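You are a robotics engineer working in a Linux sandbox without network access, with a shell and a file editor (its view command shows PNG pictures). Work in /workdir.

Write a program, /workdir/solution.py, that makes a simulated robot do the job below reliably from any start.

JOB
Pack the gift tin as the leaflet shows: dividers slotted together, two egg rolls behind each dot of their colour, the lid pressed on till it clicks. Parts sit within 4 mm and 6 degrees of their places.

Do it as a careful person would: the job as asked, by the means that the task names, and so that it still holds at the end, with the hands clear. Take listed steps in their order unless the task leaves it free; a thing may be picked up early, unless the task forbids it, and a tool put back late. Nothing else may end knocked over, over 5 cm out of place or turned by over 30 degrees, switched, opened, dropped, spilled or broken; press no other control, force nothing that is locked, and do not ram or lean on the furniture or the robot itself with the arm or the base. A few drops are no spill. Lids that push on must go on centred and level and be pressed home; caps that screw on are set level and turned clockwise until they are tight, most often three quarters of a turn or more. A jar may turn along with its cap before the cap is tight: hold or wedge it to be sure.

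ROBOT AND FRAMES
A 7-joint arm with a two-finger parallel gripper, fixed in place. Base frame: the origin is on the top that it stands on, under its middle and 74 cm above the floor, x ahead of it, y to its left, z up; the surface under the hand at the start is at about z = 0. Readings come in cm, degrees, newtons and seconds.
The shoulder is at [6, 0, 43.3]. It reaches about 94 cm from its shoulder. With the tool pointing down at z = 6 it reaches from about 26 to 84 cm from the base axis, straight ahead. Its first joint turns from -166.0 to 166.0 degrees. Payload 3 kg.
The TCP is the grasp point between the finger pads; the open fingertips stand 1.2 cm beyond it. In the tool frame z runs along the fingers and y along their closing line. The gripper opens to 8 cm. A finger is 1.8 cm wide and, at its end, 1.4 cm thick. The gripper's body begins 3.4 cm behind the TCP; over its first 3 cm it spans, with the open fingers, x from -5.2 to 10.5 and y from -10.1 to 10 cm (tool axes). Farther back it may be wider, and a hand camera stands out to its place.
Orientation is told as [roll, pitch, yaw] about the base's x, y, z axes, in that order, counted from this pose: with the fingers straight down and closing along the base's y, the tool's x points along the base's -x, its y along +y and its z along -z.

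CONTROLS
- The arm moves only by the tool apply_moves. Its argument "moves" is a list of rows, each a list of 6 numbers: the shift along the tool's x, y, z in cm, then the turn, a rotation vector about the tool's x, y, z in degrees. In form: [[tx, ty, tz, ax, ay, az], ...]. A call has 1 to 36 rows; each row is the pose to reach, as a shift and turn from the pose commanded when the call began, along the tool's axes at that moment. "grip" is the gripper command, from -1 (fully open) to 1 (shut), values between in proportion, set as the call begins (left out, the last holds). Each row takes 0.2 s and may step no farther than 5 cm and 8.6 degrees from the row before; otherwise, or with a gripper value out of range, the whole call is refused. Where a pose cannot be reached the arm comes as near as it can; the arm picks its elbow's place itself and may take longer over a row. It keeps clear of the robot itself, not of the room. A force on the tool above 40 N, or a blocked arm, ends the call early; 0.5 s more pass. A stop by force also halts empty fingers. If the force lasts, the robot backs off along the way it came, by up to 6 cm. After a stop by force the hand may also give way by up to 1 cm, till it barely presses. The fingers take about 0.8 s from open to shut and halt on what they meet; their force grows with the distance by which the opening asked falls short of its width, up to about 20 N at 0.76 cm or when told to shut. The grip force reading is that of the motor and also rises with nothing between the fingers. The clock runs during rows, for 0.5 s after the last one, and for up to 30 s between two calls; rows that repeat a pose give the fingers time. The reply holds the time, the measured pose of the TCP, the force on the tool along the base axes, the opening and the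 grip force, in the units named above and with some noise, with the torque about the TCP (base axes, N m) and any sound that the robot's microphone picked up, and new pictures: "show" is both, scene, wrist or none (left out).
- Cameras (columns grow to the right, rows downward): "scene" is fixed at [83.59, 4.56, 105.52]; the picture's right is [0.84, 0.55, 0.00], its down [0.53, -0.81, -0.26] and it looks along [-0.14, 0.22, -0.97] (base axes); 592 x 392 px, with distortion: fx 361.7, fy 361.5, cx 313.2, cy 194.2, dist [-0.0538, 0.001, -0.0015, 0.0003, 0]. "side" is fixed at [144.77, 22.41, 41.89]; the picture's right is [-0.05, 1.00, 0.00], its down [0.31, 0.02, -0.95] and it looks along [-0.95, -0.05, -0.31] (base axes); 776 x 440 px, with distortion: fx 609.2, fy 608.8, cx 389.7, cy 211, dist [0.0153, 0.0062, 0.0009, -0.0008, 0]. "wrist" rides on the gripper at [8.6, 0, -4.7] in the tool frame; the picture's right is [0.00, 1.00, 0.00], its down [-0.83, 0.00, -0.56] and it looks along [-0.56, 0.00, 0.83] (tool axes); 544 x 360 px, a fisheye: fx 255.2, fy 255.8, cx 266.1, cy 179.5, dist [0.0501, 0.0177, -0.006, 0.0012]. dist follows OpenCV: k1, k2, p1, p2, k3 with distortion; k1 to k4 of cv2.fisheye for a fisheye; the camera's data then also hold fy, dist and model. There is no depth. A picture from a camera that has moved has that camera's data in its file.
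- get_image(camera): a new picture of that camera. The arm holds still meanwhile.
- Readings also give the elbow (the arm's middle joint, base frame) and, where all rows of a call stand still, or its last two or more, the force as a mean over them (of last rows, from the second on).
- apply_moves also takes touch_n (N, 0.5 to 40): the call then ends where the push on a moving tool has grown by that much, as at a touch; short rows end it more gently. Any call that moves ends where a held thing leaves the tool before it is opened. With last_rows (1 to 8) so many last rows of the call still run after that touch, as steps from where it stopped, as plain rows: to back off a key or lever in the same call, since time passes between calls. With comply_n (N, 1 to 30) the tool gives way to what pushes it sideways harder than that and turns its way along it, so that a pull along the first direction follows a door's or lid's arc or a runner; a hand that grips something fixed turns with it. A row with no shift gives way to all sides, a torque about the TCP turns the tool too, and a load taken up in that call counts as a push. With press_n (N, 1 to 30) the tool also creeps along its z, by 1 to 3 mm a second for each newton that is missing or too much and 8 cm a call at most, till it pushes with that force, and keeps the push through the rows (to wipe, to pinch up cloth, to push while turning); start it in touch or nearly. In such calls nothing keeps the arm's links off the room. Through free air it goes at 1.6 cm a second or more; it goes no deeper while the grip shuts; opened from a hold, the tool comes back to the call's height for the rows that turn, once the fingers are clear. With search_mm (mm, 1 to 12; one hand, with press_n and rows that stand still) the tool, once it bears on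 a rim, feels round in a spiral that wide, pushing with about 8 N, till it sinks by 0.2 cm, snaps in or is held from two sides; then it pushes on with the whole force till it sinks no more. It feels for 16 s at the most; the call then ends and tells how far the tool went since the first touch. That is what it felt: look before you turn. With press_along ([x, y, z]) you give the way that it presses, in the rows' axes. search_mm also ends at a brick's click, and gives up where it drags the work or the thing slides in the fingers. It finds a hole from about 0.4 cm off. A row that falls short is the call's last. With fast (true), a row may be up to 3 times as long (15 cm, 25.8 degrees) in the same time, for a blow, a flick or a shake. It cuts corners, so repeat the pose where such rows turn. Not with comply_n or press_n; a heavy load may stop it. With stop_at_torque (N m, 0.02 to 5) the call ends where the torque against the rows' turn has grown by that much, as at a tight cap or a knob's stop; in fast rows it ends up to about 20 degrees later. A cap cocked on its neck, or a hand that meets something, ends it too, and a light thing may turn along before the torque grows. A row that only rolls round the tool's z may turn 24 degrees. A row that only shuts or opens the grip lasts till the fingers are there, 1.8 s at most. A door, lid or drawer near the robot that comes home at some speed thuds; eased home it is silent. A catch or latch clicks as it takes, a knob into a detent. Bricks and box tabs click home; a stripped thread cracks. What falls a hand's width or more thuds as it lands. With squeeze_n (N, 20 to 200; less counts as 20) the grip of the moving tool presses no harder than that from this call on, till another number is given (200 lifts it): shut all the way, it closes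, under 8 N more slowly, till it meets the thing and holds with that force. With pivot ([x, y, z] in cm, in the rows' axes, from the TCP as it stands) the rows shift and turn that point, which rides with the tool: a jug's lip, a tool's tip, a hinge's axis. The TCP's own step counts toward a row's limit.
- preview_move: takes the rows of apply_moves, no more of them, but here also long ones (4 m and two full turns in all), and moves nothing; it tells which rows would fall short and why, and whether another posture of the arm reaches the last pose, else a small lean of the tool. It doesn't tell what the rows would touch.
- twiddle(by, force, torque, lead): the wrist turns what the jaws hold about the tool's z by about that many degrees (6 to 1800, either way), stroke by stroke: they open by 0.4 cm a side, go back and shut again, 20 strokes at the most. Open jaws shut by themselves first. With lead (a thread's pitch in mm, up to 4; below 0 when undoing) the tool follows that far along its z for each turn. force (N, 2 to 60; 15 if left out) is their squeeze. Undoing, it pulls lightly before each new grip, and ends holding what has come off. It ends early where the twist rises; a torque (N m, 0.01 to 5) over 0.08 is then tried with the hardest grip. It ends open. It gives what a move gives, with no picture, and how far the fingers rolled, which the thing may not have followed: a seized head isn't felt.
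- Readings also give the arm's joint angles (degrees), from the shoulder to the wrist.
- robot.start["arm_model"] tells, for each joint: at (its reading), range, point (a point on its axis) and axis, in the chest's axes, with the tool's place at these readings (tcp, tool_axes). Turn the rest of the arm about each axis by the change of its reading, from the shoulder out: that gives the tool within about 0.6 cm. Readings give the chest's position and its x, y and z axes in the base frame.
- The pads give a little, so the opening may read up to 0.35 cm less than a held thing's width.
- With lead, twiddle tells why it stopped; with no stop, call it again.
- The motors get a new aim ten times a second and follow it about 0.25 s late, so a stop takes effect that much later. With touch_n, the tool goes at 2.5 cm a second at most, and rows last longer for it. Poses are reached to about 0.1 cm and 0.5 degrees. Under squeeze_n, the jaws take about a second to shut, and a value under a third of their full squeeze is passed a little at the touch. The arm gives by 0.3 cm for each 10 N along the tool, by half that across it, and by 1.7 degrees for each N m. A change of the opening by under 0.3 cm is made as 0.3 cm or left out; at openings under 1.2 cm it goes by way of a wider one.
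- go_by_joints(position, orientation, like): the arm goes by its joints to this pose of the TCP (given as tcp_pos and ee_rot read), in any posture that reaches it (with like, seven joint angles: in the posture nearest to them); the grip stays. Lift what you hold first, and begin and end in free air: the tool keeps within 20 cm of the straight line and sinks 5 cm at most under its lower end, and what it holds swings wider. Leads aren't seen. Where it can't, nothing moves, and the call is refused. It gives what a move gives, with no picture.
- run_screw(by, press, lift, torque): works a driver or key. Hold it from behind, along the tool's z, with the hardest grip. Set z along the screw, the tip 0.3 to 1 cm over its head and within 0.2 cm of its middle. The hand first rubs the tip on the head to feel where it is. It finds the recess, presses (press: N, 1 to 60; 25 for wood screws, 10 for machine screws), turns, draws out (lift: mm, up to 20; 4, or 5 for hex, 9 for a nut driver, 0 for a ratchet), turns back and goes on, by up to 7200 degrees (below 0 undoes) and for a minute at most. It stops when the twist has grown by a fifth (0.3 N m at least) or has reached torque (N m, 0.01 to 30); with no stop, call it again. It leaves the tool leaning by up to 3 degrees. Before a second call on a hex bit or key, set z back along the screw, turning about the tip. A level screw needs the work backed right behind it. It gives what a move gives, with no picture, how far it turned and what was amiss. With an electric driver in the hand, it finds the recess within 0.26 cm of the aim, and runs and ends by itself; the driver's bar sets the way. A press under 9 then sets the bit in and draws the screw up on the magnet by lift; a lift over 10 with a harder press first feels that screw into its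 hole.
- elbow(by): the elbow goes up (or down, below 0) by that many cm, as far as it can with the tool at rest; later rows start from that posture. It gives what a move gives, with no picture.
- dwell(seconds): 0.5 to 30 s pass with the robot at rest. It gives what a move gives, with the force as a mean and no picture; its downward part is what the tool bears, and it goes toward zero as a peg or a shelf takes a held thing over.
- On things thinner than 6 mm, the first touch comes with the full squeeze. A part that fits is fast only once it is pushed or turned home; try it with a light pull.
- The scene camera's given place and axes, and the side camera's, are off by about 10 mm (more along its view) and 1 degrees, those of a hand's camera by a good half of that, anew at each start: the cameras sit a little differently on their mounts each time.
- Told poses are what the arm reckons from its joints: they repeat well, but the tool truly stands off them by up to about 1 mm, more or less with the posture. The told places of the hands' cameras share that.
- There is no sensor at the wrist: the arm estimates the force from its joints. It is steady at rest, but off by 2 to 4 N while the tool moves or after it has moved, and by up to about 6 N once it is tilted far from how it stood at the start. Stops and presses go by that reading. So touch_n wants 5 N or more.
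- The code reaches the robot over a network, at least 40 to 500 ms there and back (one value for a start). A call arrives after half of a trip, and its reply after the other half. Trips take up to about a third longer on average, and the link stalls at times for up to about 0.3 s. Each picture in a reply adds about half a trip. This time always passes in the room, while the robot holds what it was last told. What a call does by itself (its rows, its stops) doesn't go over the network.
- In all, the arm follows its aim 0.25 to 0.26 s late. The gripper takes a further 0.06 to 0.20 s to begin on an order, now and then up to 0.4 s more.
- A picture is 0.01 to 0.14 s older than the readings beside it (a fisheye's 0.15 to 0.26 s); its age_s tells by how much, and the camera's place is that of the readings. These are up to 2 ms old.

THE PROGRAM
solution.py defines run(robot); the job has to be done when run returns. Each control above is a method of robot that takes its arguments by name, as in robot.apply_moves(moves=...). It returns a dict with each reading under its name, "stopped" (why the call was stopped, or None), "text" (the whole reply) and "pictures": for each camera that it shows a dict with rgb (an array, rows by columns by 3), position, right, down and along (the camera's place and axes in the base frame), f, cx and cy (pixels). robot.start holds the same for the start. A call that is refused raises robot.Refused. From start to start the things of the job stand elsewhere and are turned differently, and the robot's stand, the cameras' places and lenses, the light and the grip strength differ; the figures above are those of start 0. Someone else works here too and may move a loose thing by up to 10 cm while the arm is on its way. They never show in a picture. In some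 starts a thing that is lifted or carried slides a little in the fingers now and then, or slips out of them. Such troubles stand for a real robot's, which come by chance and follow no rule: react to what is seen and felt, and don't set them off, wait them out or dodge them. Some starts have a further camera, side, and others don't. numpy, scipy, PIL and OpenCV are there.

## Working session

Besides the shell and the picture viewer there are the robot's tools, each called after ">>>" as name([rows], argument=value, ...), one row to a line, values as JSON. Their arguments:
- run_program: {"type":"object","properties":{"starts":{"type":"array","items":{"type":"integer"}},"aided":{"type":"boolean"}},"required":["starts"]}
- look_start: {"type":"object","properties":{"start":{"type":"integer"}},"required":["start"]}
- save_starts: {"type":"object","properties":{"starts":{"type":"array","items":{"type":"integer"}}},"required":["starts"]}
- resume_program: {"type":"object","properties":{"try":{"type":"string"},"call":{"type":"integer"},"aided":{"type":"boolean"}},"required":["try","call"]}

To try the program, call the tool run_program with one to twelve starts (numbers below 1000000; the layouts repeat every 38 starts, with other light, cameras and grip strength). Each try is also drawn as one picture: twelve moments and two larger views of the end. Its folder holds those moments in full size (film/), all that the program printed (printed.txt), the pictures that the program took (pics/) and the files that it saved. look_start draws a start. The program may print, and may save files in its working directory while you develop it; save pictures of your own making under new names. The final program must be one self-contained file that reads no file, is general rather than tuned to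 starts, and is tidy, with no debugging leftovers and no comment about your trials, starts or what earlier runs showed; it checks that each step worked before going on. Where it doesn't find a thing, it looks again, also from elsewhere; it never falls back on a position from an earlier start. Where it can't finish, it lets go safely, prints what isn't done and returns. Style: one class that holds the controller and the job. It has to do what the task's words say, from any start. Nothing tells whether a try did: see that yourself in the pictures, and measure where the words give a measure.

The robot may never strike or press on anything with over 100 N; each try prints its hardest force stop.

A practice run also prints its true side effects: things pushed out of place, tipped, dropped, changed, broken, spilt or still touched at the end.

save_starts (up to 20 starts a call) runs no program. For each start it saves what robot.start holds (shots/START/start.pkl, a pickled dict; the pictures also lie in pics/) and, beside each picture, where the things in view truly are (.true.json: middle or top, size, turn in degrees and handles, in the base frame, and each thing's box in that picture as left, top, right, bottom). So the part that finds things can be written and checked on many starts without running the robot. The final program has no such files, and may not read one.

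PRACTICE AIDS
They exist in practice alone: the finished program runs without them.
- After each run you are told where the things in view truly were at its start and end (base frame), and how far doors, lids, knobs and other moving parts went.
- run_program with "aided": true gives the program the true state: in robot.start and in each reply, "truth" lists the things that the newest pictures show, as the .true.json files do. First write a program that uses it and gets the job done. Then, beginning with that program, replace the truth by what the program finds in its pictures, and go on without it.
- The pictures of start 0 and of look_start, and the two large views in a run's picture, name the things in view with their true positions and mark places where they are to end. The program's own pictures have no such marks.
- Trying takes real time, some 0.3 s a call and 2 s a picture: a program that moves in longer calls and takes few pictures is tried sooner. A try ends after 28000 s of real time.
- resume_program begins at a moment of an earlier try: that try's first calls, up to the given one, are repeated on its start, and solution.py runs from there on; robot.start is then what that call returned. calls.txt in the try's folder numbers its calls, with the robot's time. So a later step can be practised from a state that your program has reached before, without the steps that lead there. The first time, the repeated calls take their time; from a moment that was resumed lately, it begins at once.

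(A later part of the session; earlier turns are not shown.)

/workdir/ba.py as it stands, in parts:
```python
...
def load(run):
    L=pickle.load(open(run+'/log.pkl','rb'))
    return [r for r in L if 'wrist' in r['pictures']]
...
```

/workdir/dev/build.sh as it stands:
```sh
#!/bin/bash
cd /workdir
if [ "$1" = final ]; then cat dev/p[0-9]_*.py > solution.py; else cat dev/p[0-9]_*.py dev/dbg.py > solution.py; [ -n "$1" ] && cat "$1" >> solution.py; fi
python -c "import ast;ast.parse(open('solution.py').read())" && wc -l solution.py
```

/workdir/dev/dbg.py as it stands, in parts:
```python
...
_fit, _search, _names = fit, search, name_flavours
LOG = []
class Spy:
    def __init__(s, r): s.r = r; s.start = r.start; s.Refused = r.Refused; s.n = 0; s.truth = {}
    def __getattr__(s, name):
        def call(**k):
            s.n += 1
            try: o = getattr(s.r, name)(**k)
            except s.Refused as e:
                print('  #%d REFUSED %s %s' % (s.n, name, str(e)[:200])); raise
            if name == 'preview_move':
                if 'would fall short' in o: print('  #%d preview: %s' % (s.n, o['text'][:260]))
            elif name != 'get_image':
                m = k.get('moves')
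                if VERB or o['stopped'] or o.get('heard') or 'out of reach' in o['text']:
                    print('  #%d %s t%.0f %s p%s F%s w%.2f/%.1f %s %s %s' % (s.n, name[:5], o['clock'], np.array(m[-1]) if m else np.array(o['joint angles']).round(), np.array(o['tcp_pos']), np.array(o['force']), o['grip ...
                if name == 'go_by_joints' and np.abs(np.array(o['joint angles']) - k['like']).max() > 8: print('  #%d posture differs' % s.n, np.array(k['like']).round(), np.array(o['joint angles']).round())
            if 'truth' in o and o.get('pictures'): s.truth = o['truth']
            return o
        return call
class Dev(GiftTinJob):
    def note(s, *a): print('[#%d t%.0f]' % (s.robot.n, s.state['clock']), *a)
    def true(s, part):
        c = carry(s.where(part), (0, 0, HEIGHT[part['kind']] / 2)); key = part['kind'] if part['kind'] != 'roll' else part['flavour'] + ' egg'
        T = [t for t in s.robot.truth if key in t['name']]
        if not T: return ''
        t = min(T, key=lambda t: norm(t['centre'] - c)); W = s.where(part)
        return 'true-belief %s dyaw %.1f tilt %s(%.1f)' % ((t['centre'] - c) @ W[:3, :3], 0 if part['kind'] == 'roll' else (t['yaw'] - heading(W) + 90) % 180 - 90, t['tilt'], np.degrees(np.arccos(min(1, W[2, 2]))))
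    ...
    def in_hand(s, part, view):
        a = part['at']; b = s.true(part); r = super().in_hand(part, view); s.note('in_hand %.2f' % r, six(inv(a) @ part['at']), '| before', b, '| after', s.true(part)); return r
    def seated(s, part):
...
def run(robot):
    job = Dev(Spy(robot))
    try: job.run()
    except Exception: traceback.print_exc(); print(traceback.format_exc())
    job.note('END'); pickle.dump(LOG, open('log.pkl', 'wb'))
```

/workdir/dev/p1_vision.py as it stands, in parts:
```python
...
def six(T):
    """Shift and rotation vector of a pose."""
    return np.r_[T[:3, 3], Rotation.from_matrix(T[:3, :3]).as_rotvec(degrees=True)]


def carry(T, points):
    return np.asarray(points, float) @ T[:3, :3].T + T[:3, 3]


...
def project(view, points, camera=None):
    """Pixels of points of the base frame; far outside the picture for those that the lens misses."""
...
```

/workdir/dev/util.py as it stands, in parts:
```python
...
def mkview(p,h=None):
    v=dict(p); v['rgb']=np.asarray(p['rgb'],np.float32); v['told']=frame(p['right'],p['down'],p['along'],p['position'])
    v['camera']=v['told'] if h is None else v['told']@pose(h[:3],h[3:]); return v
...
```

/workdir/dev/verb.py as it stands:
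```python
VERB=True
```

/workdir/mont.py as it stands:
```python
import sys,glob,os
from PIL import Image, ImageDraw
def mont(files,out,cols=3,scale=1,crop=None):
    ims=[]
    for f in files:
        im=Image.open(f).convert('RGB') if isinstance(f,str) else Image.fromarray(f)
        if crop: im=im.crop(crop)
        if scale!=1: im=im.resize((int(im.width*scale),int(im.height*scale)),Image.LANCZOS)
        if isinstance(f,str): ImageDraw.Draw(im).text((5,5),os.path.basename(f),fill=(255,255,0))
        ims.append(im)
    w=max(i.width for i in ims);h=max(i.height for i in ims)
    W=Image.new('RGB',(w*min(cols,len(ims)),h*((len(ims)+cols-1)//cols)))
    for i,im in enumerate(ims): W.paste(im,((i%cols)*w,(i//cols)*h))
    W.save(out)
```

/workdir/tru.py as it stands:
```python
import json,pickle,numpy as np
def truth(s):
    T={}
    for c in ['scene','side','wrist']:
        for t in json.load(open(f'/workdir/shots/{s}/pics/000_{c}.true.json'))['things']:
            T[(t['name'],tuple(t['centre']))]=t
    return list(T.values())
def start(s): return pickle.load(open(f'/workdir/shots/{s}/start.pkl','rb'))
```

```bash
cd /workdir; ls runs/007_start0 runs/007_start0/film; grep -v '^  #' runs/007_start0/printed.txt | cut -c1-260
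```

```text
runs/007_start0:
calls.txt
film
film.png
log.pkl
pics
printed.txt
solution.py

runs/007_start0/film:
00_0s.png
01_26s.png
02_52s.png
03_87s.png
04_113s.png
05_142s.png
06_177s.png
07_220s.png
08_274s.png
09_385s.png
10_476s.png
11_581s.png
[#1 t0] spot radial {'block': [79.0, 25.0, 146.0], 'rack': [28.0, 16.0, -34.0], 'tin': [52.0, 28.0, 0.0], 'leaflet': [65.0, 44.0, 16.0], 'lid': [25.0, 37.0, -4.0]} 12s
[#14 t36] calibrate 6 lens [ 0.01 -0.65 -0.64  0.38  0.36  0.03] tin [52.97 26.92  0.    0.    0.    0.03]
   flavours ['pl', 'co', 'gr', 'st', 'bl'] 0.17
   flavours ['st', 'pl', 'bl', 'co', 'gr'] 0.55
[#14 t36] leaflet [0.25, 0.43] [ 1.24 -0.51  0.04  0.02 -0.01 -1.13]
[#16 t41] track rack 12 True [0.8] [ 1.26 -0.04  0.03  0.    0.    0.66]
[#16 t41] TAKE long None [33.81 22.84  1.23]
[#20 t46] track rack 0.0 True [0.81] [-0.01  0.01 -0.01  0.    0.   -0.  ]
[#27 t56] taken True w 0.17 19.9 tilt 10 [ 26.   4.  13. 160.  25.  20.  49.]
[#30 t59] track tin 0.0 True [0.73] [ 0.02 -0.01 -0.05 -0.02  0.08 -0.07]
[#30 t59] in_hand 0.23 [0. 0. 0. 0. 0. 0.] | before true-belief [ 0.03 -0.09 -0.05] dyaw 0.1 tilt 0(0.2) | after true-belief [ 0.03 -0.09 -0.05] dyaw 0.1 tilt 0(0.2)
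[#39 t73] track tin 0.0 True [0.63] [ 0.05  0.03 -0.02 -0.    0.04 -0.03]
[#39 t73] seated -0.08 [0.63, 0.81, 0.66, 0.66, 0.63] true-belief [ 0.05 -0.15  0.12] dyaw 0.1 tilt 0(0.1)
[#39 t73] TAKE short None [34.4  12.28  1.22]
[#43 t78] track rack 0.0 True [0.99] [-0.01  0.03  0.03  0.    0.   -0.34]
[#50 t89] taken True w 0.17 20.1 tilt 30 [ 18.   7.  10. 154. -20.  48. -11.]
[#53 t92] track tin 0.0 True [0.64] [ 0.03 -0.01  0.   -0.17  0.03  0.14]
[#53 t92] in_hand 0.64 [-0.   -0.    0.   -0.09  0.   -0.07] | before true-belief [-0.08  0.01 -0.06] dyaw 0.2 tilt 0(0.5) | after true-belief [-0.08  0.01 -0.06] dyaw 0.3 tilt 0(0.4)
[#62 t105] track tin 0.0 True [0.48] [-0.01  0.    0.    0.04  0.02  0.11]
[#62 t105] seated 0.11 [0.48, 0.39, 0.4, 0.36, 0.35] true-belief [-0.14  0.02  0.11] dyaw -0.2 tilt 0(0.2)
[#62 t105] TAKE short None [30.89 14.61  1.25]
[#66 t109] track rack 0.0 True [0.98] [-0.03  0.02 -0.01  0.    0.   -0.01]
[#75 t122] taken True w 0.17 20.1 tilt 36 [ 34.   8.   2. 153. -15.  55.  -8.]
[#78 t125] track tin 0.0 True [0.65] [-0.02 -0.01  0.   -0.04  0.03 -0.16]
[#78 t125] in_hand 0.63 [-0.    0.01  0.    0.02  0.   -0.04] | before true-belief [-0.14 -0.02 -0.08] dyaw 0.1 tilt 0(0.3) | after true-belief [-0.14 -0.03 -0.08] dyaw 0.1 tilt 0(0.3)
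[#90 t141] track tin 0.0 True [0.64] [-0.01 -0.02 -0.03  0.05  0.04  0.18]
[#90 t141] seated None [0.64, 0.35, 0.33, 0.33, 0.34] true-belief [-0.21 -0.06  0.14] dyaw -0.2 tilt 0(0.3)
[#90 t141] TAKE short None [27.39 16.97  1.23]
[#94 t145] track rack 0.0 True [0.99] [ 0.02 -0.04 -0.03  0.    0.   -0.13]
[#100 t155] taken True w 0.17 20.3 tilt 42 [ 43.  10.   0. 151. -10.  61.  -5.]
[#104 t159] track tin 0.0 True [0.69] [-0.04  0.01  0.05 -0.    0.01  0.25]
[#104 t159] in_hand 0.60 [ 0.    0.01  0.   -0.05 -0.   -0.03] | before true-belief [-0.1  -0.02  0.03] dyaw -0.0 tilt 0(0.4) | after true-belief [-0.1  -0.03  0.03] dyaw -0.0 tilt 0(0.3)
[#113 t172] track tin 0.0 True [0.69] [ 0.02  0.01  0.03 -0.02  0.02 -0.12]
[#113 t172] seated -0.12 [0.69, 0.75, 0.69, 0.12, 0.09] true-belief [-0.14  0.06  0.07] dyaw -0.3 tilt 0(0.3)
[#113 t172] TAKE short None [23.9  19.26  1.21]
[#117 t177] track rack 0.0 True [0.9] [-0.01 -0.04 -0.01  0.    0.    0.16]
[#124 t188] taken True w 0.17 20.3 tilt 42 [ 45.  10.   4. 152.  -6.  61.  -2.]
[#128 t192] track tin 0.0 True [0.71] [-0.01 -0.    0.02 -0.03 -0.02 -0.  ]
[#128 t192] in_hand 0.64 [ 0.    0.01  0.   -0.02 -0.   -0.05] | before true-belief [-0.08 -0.01  0.04] dyaw -0.4 tilt 0(0.4) | after true-belief [-0.08 -0.02  0.04] dyaw -0.3 tilt 0(0.3)
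[#137 t204] track tin 0.0 True [0.69] [-0.01  0.    0.   -0.02  0.04  0.09]
[#137 t204] seated 0.12 [0.69, 0.65, 0.62, 0.14, 0.12] true-belief [-0.07 -0.11  0.07] dyaw -0.4 tilt 0(0.4)
[#139 t207] track block 12 True [0.84] [-1.38 -0.36 -0.02  0.    0.    0.41]
   flavours ['st', 'gr', 'pl', 'bl', 'co', 'co', 'bl', 'st', 'pl', 'gr'] 0.23
[#139 t207] TAKE roll plain [81.56 27.21  0.78]
[#143 t214] track block 0.0 True [0.77] [ 0.03 -0.01  0.07  0.    0.    0.15]
[#149 t224] taken True w 1.72 2.9 tilt 12 [  16.   60.    7.   65.  -15.   46. -148.]
[#153 t229] track tin 0.0 True [0.72] [ 0.01 -0.   -0.02 -0.02  0.02  0.  ]
[#153 t229] in_hand 0.42 [ 0.59 -0.04 -0.2   0.05 -2.13  0.02] | before true-belief [-0.08  0.08  0.01] dyaw 0.0 tilt 1(0.4) | after true-belief [-0.5   0.13  0.23] dyaw 0.0 tilt 1(2.2)
[#162 t240] track tin 0.0 True [0.61] [-0.    0.01 -0.03 -0.01  0.    0.01]
[#162 t240] seated None [0.61, 0.19, 0.19, 0.23, 0.13] true-belief [ 2.7  -8.26 -4.68] dyaw 0.0 tilt 90(0.4)
[#162 t240] TAKE roll plain [74.72 25.26  0.84]
[#166 t245] track block 0.0 True [0.8] [-0.02  0.03 -0.04  0.    0.   -0.17]
[#172 t255] taken True w 1.72 3.1 tilt 0 [ 17.  50.   4.  80.  -4.  51. -50.]
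[#175 t258] track tin 0.0 True [0.58] [-0.06 -0.06  0.06  0.02  0.05  0.05]
[#175 t258] in_hand 0.35 [ 0.  0.  0.  0. -0.  0.] | before true-belief [-0.02 -0.11  0.06] dyaw 0.0 tilt 1(0.7) | after true-belief [-0.02 -0.11  0.06] dyaw 0.0 tilt 1(0.7)
[#183 t270] track tin 0.0 True [0.59] [ 0.01  0.01  0.03  0.06  0.01 -0.05]
[#183 t270] seated -0.03 [0.59, 0.38, 0.1, 0.06, 0.1] true-belief [-0.04 -0.16 -0.04] dyaw 0.0 tilt 0(0.4)
[#183 t270] TAKE roll cocoa [73.88 32.29  0.8 ]
[#187 t275] track block 0.0 True [0.74] [ 0.02 -0.01 -0.02  0.    0.    0.18]
[#196 t288] taken True w 1.7 3.6 tilt 0 [ 25.  54.   0.  72.  -0.  54. -46.]
[#199 t292] track tin 0.0 True [0.55] [ 0.    0.02 -0.01  0.05  0.05 -0.07]
[#199 t292] in_hand 0.51 [ 0.06 -0.2  -0.03 -0.28  0.5   0.03] | before true-belief [-0.13 -0.11  0.06] dyaw 0.0 tilt 0(0.4) | after true-belief [-0.23  0.06  0.09] dyaw 0.0 tilt 0(0.8)
[#207 t303] track tin 0.0 True [0.45] [-0.01  0.01  0.01  0.03  0.03 -0.04]
[#207 t303] seated -0.2 [0.45, 0.61, 0.27, 0.05, 0.1] true-belief [-0.14  0.08 -0.02] dyaw 0.0 tilt 0(0.4)
[#207 t303] TAKE roll cocoa [86.23 17.65  0.78]
[#211 t310] track block 0.0 True [0.81] [-0.02  0.01  0.05  0.    0.   -0.1 ]
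[#220 t324] taken True w 1.73 3.1 tilt 22 [  12.   59.    1.   69.  -14.   31. -154.]
[#224 t329] track tin 0.0 True [0.7] [ 0.03 -0.01  0.03 -0.01 -0.03  0.22]
[#224 t329] in_hand 0.44 [ 0.24 -0.08 -0.18  0.01 -0.09  0.01] | before true-belief [-0.11 -0.05 -0.04] dyaw 0.0 tilt 1(0.6) | after true-belief [-0.34  0.03  0.14] dyaw 0.0 tilt 1(0.6)
[#232 t341] track tin 0.0 True [0.6] [ 0.01 -0.02  0.01  0.03 -0.03  0.08]
[#232 t341] seated -0.16 [0.6, 0.44, 0.13, 0.15, 0.33] true-belief [-0.16  0.11 -0.05] dyaw 0.0 tilt 0(0.4)
[#232 t341] TAKE roll green tea [85.38 24.66  0.83]
[#236 t347] track block 0.0 True [0.79] [-0.01 -0.01  0.01  0.    0.    0.1 ]
[#242 t357] taken True w 1.72 3.2 tilt 22 [  18.   62.    0.   64.  -14.   35. -149.]
[#246 t362] track tin 0.0 True [0.57] [-0.03  0.01 -0.02 -0.03 -0.05 -0.21]
[#246 t362] in_hand 0.37 [ 0.2  -0.19 -0.12 -0.31 -0.32  0.02] | before true-belief [-0.06  0.03  0.11] dyaw 0.0 tilt 0(0.3) | after true-belief [-0.24  0.2   0.23] dyaw 0.0 tilt 0(0.3)
[#254 t373] track tin 0.0 True [0.6] [ 0.01  0.03 -0.01 -0.   -0.04 -0.  ]
[#254 t373] seated -0.52 [0.6, 0.38, 0.25, 0.25, 0.15] true-belief [-0.29  0.18 -0.01] dyaw 0.0 tilt 0(0.3)
[#254 t373] TAKE roll green tea [70.9  27.77  0.84]
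[#258 t379] track block 0.0 True [0.79] [-0.02  0.03 -0.07  0.    0.   -0.1 ]
[#264 t389] taken True w 1.74 2.7 tilt -0 [ 24.  45.  -1.  88.   1.  47. -49.]
[#267 t392] track tin 0.0 True [0.68] [ 0.04 -0.04 -0.    0.05 -0.03  0.24]
[#267 t392] in_hand 0.52 [ 0.11 -0.1   0.04 -0.3  -0.51  0.02] | before true-belief [-0.06  0.05  0.08] dyaw 0.0 tilt 1(0.4) | after true-belief [-0.14  0.13  0.04] dyaw 0.0 tilt 1(0.5)
[#276 t405] track tin 0.0 True [0.64] [ 0.    0.01 -0.    0.09 -0.03  0.04]
[#276 t405] seated -0.17 [0.64, 0.43, 0.2, 0.25, 0.26] true-belief [-0.15  0.1  -0.01] dyaw 0.0 tilt 0(0.2)
[#276 t405] TAKE roll strawberry [89.23 22.08  0.77]
[#280 t410] track block 0.0 True [0.79] [ 0.05 -0.08  0.02  0.    0.   -0.09]
[#286 t421] taken True w 1.69 3.1 tilt 38 [  28.   69.  -20.   59.  -16.   26. -124.]
[#290 t426] track tin 0.0 True [0.57] [-0.05  0.06 -0.01 -0.02  0.02 -0.04]
[#290 t426] in_hand 0.42 [ 0.04 -0.08 -0.12 -0.28 -0.04  0.  ] | before true-belief [-0.07 -0.08 -0.02] dyaw 0.0 tilt 0(0.4) | after true-belief [-0.1  -0.03  0.1 ] dyaw 0.0 tilt 0(0.1)
[#300 t439] track tin 0.0 True [0.54] [ 0.01 -0.03  0.   -0.05 -0.   -0.09]
[#300 t439] seated 0.62 [0.54, 0.6, 0.67, 0.68, 0.39] true-belief [-0.14 -0.02  0.01] dyaw 0.0 tilt 0(0.2)
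[#300 t439] TAKE roll strawberry [78.57 22.77  0.79]
[#304 t444] track block 0.0 True [0.77] [-0.01  0.06  0.02  0.    0.   -0.03]
[#310 t454] taken True w 1.72 2.9 tilt 0 [ 19.  56.  -3.  68.   3.  56. -40.]
[#313 t457] track tin 0.0 True [0.67] [ 0.06 -0.03  0.04  0.05 -0.05  0.02]
[#313 t457] in_hand 0.43 [ 1.46  0.04  0.04  0.44 -8.39  0.04] | before true-belief [-0.12 -0.   -0.  ] dyaw 0.0 tilt 0(0.5) | after true-belief [-0.95 -0.01  0.14] dyaw 0.0 tilt 0(8.5)
[#322 t471] track tin 0.0 True [0.59] [-0.   -0.04 -0.01  0.08  0.   -0.23]
[#322 t471] seated None [0.59, 0.11, 0.05, 0.1, 0.19] true-belief [ 2.25 -1.21 -0.03] dyaw 0.0 tilt 0(0.2)
[#322 t471] TAKE roll black sesame [77.71 29.76  0.81]
[#326 t476] track block 0.0 True [0.69] [0.01 0.01 0.   0.   0.   0.1 ]
[#332 t486] taken True w 1.7 3.7 tilt -0 [ 23.  60.  -2.  60.   2.  60. -49.]
[#335 t489] track tin 0.0 True [0.48] [-0.03  0.06 -0.08  0.01  0.05 -0.12]
[#335 t489] in_hand 0.42 [ 0.06 -0.16 -0.02 -0.3   1.17  0.01] | before true-belief [ 0.06 -0.08  0.02] dyaw 0.0 tilt 0(0.3) | after true-belief [-0.09  0.06  0.03] dyaw 0.0 tilt 0(1.1)
[#346 t504] track tin 0.0 False [0.38] [ 0.  0. -0.  0. -0. -0.]
[#346 t504] seated -0.08 [0.38, 0.63, 0.39, 0.19, 0.18] true-belief [-0.07  0.03  0.06] dyaw 0.0 tilt 0(0.3)
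[#346 t504] TAKE roll black sesame [82.37 20.16  0.82]
[#350 t511] track block 0.0 True [0.73] [-0.03 -0.02  0.03  0.    0.    0.05]
[#356 t521] taken True w 1.74 3.0 tilt 12 [  14.   58.    4.   66.  -16.   49. -121.]
[#359 t524] track tin 0.0 True [0.59] [ 0.02 -0.03  0.07  0.06 -0.02  0.03]
[#359 t524] in_hand 0.53 [ 0.18  0.08 -0.11 -0.21  0.02 -0.01] | before true-belief [-0.09 -0.02 -0.08] dyaw 0.0 tilt 0(0.2) | after true-belief [-0.27 -0.12  0.02] dyaw 0.0 tilt 0(0.0)
[#367 t536] track tin 0.0 True [0.58] [ 0.   -0.    0.01  0.09 -0.   -0.  ]
[#367 t536] seated 0.08 [0.58, 0.49, 0.5, 0.16, 0.28] true-belief [-0.21 -0.14 -0.01] dyaw 0.0 tilt 0(0.3)
[#369 t539] track lid 12 True [0.86] [ 0.7  -0.8   0.    0.    0.    4.09]
[#369 t539] leaflet [0.53] [ 0.  0.  0.  0.  0. -0.]
[#369 t539] TAKE lid None [25.5  36.18  0.  ]
[#373 t544] track lid 0.0 True [0.85] [ 0.01 -0.03  0.01  0.    0.    0.01]
[#379 t556] taken True w 5.87 19.1 tilt 0 [ 81.  18. -14. 152.  23.  11.  44.]
[#383 t560] track tin 0.0 False [0.44] [ 0.  0.  0. -0. -0.  0.]
[#383 t560] in_hand 0.68 [-0.07  0.03  0.07 -0.02  0.65  0.22] | before true-belief [ 0.06 -0.16  0.01] dyaw -0.5 tilt 0(0.5) | after true-belief [ 0.11 -0.19 -0.06] dyaw -0.7 tilt 0(1.1)
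[#397 t581] press 10.502594427243725
[#398 t581] track tin 0.0 True [0.75] [-0.03  0.03 -0.03  0.04  0.1  -0.37]
[#398 t581] seated -0.01 [0.75, 0.89, 0.9, 0.87, 0.04] true-belief [ 0.06 -0.16 -0.04] dyaw 0.1 tilt 0(0.4)
[#398 t581] END
```

View /workdir/runs/007_start0/film.png

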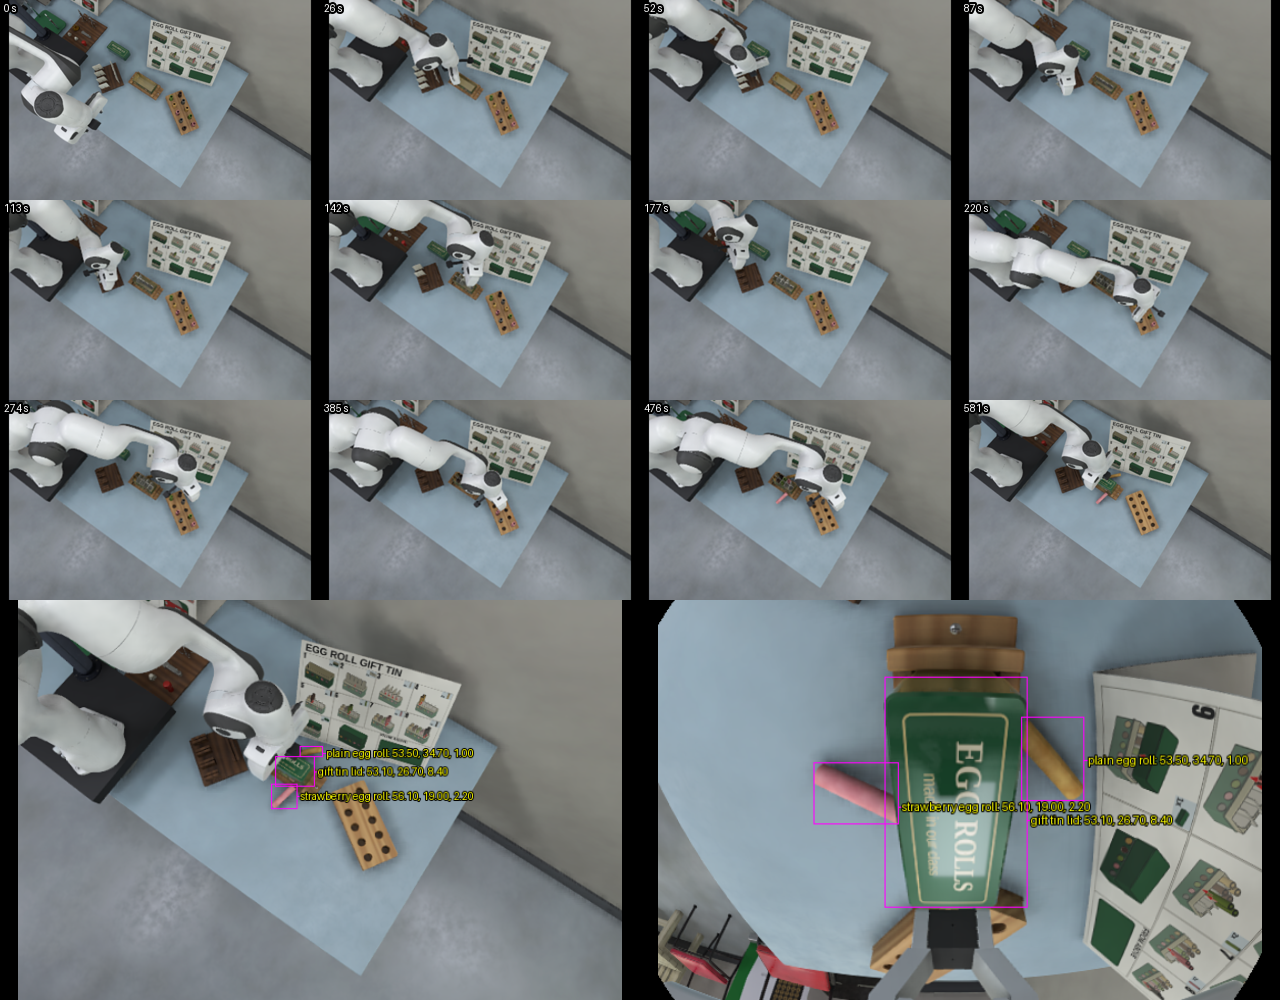

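```bash
cd /workdir; cat > dev/a1.py <<'E'
from util import *
L=pickle.load(open('/workdir/runs/007_start0/log.pkl','rb'))
ims=[]
for r in L:
    held=[p for p in r['parts'] if p['on']=='hand']
    if held and held[0]['kind']=='roll':
        v=mkview(r['pic'],six(r['lens'])); p=held[0]
        T=r['hand']@p['at']
        print(r['n'],p['flavour'],six(p['at']))
        uv=project(v,carry(T,[(0,0,0),(0,0,8.5)])); print(uv)
        im=np.asarray(r['pic']['rgb'])[110:360,186:346]
        ims.append(cv2.resize(im,None,fx=2,fy=2,interpolation=cv2.INTER_CUBIC))
im=np.vstack([np.hstack(ims[:5]),np.hstack(ims[5:10])])
cv2.imwrite('/workdir/v/a.png',im[...,::-1])
for r in L:
    print(r['n'],[(t['yaw']) for t in r['truth'] if 'short' in t['name']])
E
python dev/a1.py
```

```text
153 plain [ -1.67   0.     7.81   0.   168.04   0.  ]
[[264.43 212.73]
 [264.54 320.69]]
175 plain [ -0.03   0.     8.03   0.   179.86   0.  ]
[[264.41 190.79]
 [264.55 321.13]]
199 cocoa [ -0.02  -0.     8.     0.   179.85   0.  ]
[[264.41 190.76]
 [264.55 321.41]]
224 cocoa [ -2.99   0.     7.42   0.   158.1    0.  ]
[[264.45 231.05]
 [264.54 318.75]]
246 green tea [ -2.99   0.     7.48   0.   158.3    0.  ]
[[264.45 230.43]
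 [264.54 318.  ]]
267 green tea [  -0.01   -0.      7.98   -0.   -179.93   -0.  ]
[[264.41 190.9 ]
 [264.55 322.23]]
290 strawberry [ -4.91  -0.     6.33  -0.   142.36   0.  ]
[[264.5  261.18]
 [264.53 316.  ]]
313 strawberry [ -0.04  -0.     8.01   0.   179.95   0.  ]
[[264.41 190.98]
 [264.55 321.7 ]]
335 black sesame [   0.03    0.      8.     -0.   -179.95   -0.  ]
[[264.41 190.2 ]
 [264.55 321.34]]
359 black sesame [ -1.66  -0.     7.84   0.   168.03   0.  ]
[[264.43 212.25]
 [264.54 319.79]]
3 [57.0, 57.0, 57.0, 57.0]
5 [57.0, 57.0, 57.0, 57.0]
7 [57.0, 57.0, 57.0, 57.0]
9 [57.0, 57.0, 57.0, 57.0]
12 [57.0, 57.0, 57.0, 57.0]
14 [57.0, 57.0, 57.0, 57.0]
16 [57.0, 57.0, 57.0, 57.0]
20 [57.0, 57.0, 57.0, 57.0]
30 [56.0, 56.0, 56.0, 56.0]
39 [56.0, 56.0, 56.0, 56.0]
43 [56.0, 56.0, 56.0, 56.0]
53 [56.0, 56.0, 56.0, 90.0]
62 [56.0, 56.0, 56.0, 90.0]
66 [56.0, 56.0, 56.0, 90.0]
78 [56.0, 56.0, 90.0, 90.0]
90 [56.0, 56.0, 90.0, 90.0]
94 [56.0, 56.0, 90.0, 90.0]
104 [56.0, 90.0, 90.0, 90.0]
113 [56.0, 90.0, 90.0, 91.0]
117 [56.0, 90.0, 90.0, 91.0]
128 [90.0, 90.0, 90.0, 91.0]
137 [90.0, 91.0, 91.0, 91.0]
139 [90.0, 91.0, 91.0, 91.0]
143 [90.0, 91.0, 91.0, 91.0]
153 [90.0, 91.0, 91.0, 91.0]
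162 [90.0, 91.0, 91.0, 91.0]
166 [90.0, 91.0, 91.0, 91.0]
175 [90.0, 91.0, 91.0, 91.0]
183 [90.0, 91.0, 91.0, 91.0]
187 [90.0, 91.0, 91.0, 91.0]
199 [90.0, 91.0, 91.0, 91.0]
207 [90.0, 91.0, 91.0, 91.0]
211 [90.0, 91.0, 91.0, 91.0]
224 [90.0, 91.0, 91.0, 91.0]
232 [90.0, 91.0, 91.0, 91.0]
236 [90.0, 91.0, 91.0, 91.0]
246 [90.0, 91.0, 91.0, 91.0]
254 [90.0, 91.0, 91.0, 91.0]
258 [90.0, 91.0, 91.0, 91.0]
267 [90.0, 91.0, 91.0, 91.0]
276 [90.0, 91.0, 91.0, 91.0]
280 [90.0, 91.0, 91.0, 91.0]
290 [90.0, 91.0, 91.0, 91.0]
300 [90.0, 91.0, 91.0, 91.0]
304 [90.0, 91.0, 91.0, 91.0]
313 [90.0, 91.0, 91.0, 91.0]
322 [104.0, 91.0, 90.0, 91.0]
326 [104.0, 91.0, 90.0, 91.0]
335 [104.0, 91.0, 90.0, 91.0]
346 [104.0, 91.0, 90.0, 91.0]
350 [104.0, 91.0, 90.0, 91.0]
359 [104.0, 91.0, 90.0, 91.0]
367 [102.0, 91.0, 90.0, 91.0]
369 [102.0, 91.0, 90.0, 91.0]
373 [102.0, 91.0, 90.0, 91.0]
383 [102.0, 91.0, 90.0, 91.0]
394 [102.0, 90.0, 90.0, 91.0]
398 [102.0, 90.0, 90.0, 90.0]
```

View /workdir/v/a.png

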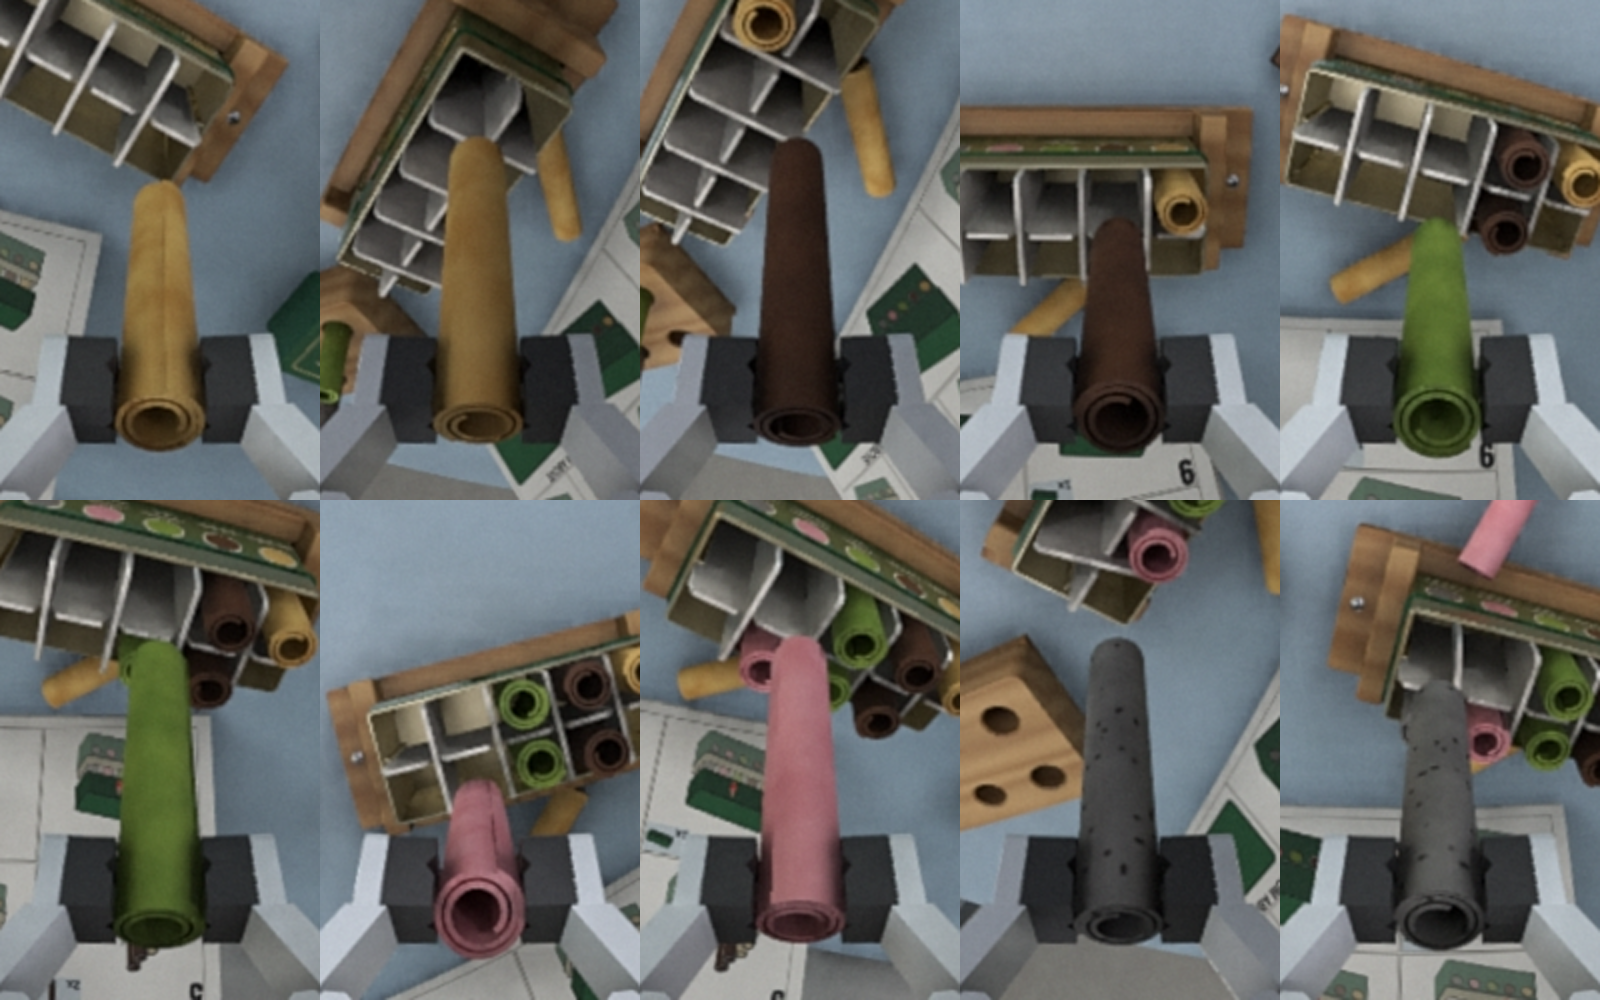

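```bash
cd /workdir; df -h . | tail -1; du -sh runs/007_start0/*; ls runs/007_start0/pics | head -8; cat runs/007_start0/pics/003_wrist.json; head -20 runs/007_start0/calls.txt | cut -c1-200; python - <<'E'
import pickle
L=pickle.load(open('/workdir/runs/007_start0/log.pkl','rb'))
print(L[8]['truth'][0]); print(L[8]['state'])
E
```

```text
/dev/vda        252G  1.8G   80G   3% /
12K	runs/007_start0/calls.txt
2.6M	runs/007_start0/film
1.3M	runs/007_start0/film.png
33M	runs/007_start0/log.pkl
17M	runs/007_start0/pics
48K	runs/007_start0/printed.txt
56K	runs/007_start0/solution.py
000_scene.json
000_scene.png
000_side.json
000_side.png
000_wrist.json
000_wrist.png
001_scene.json
001_scene.png
1 0.1 s get_image
2 13.7 s go_by_joints
3 14.5 s apply_moves
4 16.7 s go_by_joints
5 17.5 s apply_moves
6 19.4 s go_by_joints
7 20.2 s apply_moves
8 23.2 s go_by_joints
9 23.9 s apply_moves
10 26.1 s go_by_joints
11 28.0 s go_by_joints
12 28.8 s apply_moves
13 35.5 s go_by_joints
14 36.2 s apply_moves
15 40.0 s go_by_joints
16 40.8 s apply_moves
17 42.8 s apply_moves
18 44.7 s go_by_joints
19 44.7 s preview_move
20 45.5 s apply_moves
{'name': 'long divider', 'centre': [53.0, 26.9, 16.3], 'size': [13.0, 0.2, 7.7], 'yaw': 0.0, 'tilt': 0, 'foot_top_z': [12.4, 20.2]}
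{'stopped': None, 'text': "clock: 59.2\ntcp_pos: [52.97, 26.9, 19.59]\nee_rot: [-0.1, 9.9, -0.2]\nforce: [-0.4, 0.0, 0.5]\nmean force: [-0.33, 0.04, 0.52]\ntorque: [0.1, -0.18, -0.1]\ngrip_width: 0.17\ngripper_force: 20.1\njoint angles: [24.3, 24.2, 4.5, 122.3, 4.2, 42.4, 25.4]\nelbow: [24.38, 8.99, 68.8]\njoints allow a turn about the tool's z of: [130.0, -270.0]\nchest position: [-0.0, -0.01, 43.31]\nchest axes: [[1.0, 0.0, 0.0], [0.0, 1.0, 0.0], [0.0, 0.0, 1.0]]", 'clock': 59.2, 'tcp_pos': [52.97, 26.9, 19.59], 'ee_rot': [-0.1, 9.9, -0.2], 'force': [-0.4, 0.0, 0.5], 'mean force': [-0.33, 0.04, 0.52], 'torque': [0.1, -0.18, -0.1], 'grip_width': 0.17, 'gripper_force': 20.1, 'joint angles': [24.3, 24.2, 4.5, 122.3, 4.2, 42.4, 25.4], 'elbow': [24.38, 8.99, 68.8], "joints allow a turn about the tool's z of": [130.0, -270.0], 'chest position': [-0.0, -0.01, 43.31], 'chest axes': [[1.0, 0.0, 0.0], [0.0, 1.0, 0.0], [0.0, 0.0, 1.0]]}cat: runs/007_start0/pics/003_wrist.json: No such file or directory
```

```bash
cd /workdir; python - <<'E'
p='dev/dbg.py'; s=open(p).read()
s=s.replace("LOG = []\n","""LOG = []; TRACE = []
_print = print
_out = []
def print(*a):
    if not _out: _out.append(open('log.txt', 'w'))
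    _print(*a, file=_out[0], flush=True)
""")
s=s.replace("""            if 'truth' in o and o.get('pictures'): s.truth = o['truth']
""","""            if 'truth' in o: s.truth = o['truth']
            if name != 'preview_move' and 'tcp_pos' in o:
                TRACE.append(dict(n=s.n, name=name, args=k, **{a: b for a, b in o.items() if a != 'pictures'}))
""")
s=s.replace("""    except Exception: traceback.print_exc(); print(traceback.format_exc())
    job.note('END'); pickle.dump(LOG, open('log.pkl', 'wb'))""","""    except Exception: print(traceback.format_exc()); _print(traceback.format_exc()[-500:])
    job.note('END'); pickle.dump(LOG, open('log.pkl', 'wb')); pickle.dump(TRACE, open('trace.pkl', 'wb'))""")
s=s.replace("r = super().in_hand(part, view);","r = super().in_hand(part, view); c = part['at']; d = s.true(part); part['at'] = a if part['kind'] == 'roll' else c;")
s=s.replace("six(inv(a) @ part['at']), '| before', b, '| after', s.true(part))","six(inv(a) @ c), '| before', b, '| after', d)")
open(p,'w').write(s)
E
dev/build.sh dev/verb.py
```

```text
1109 solution.py
```

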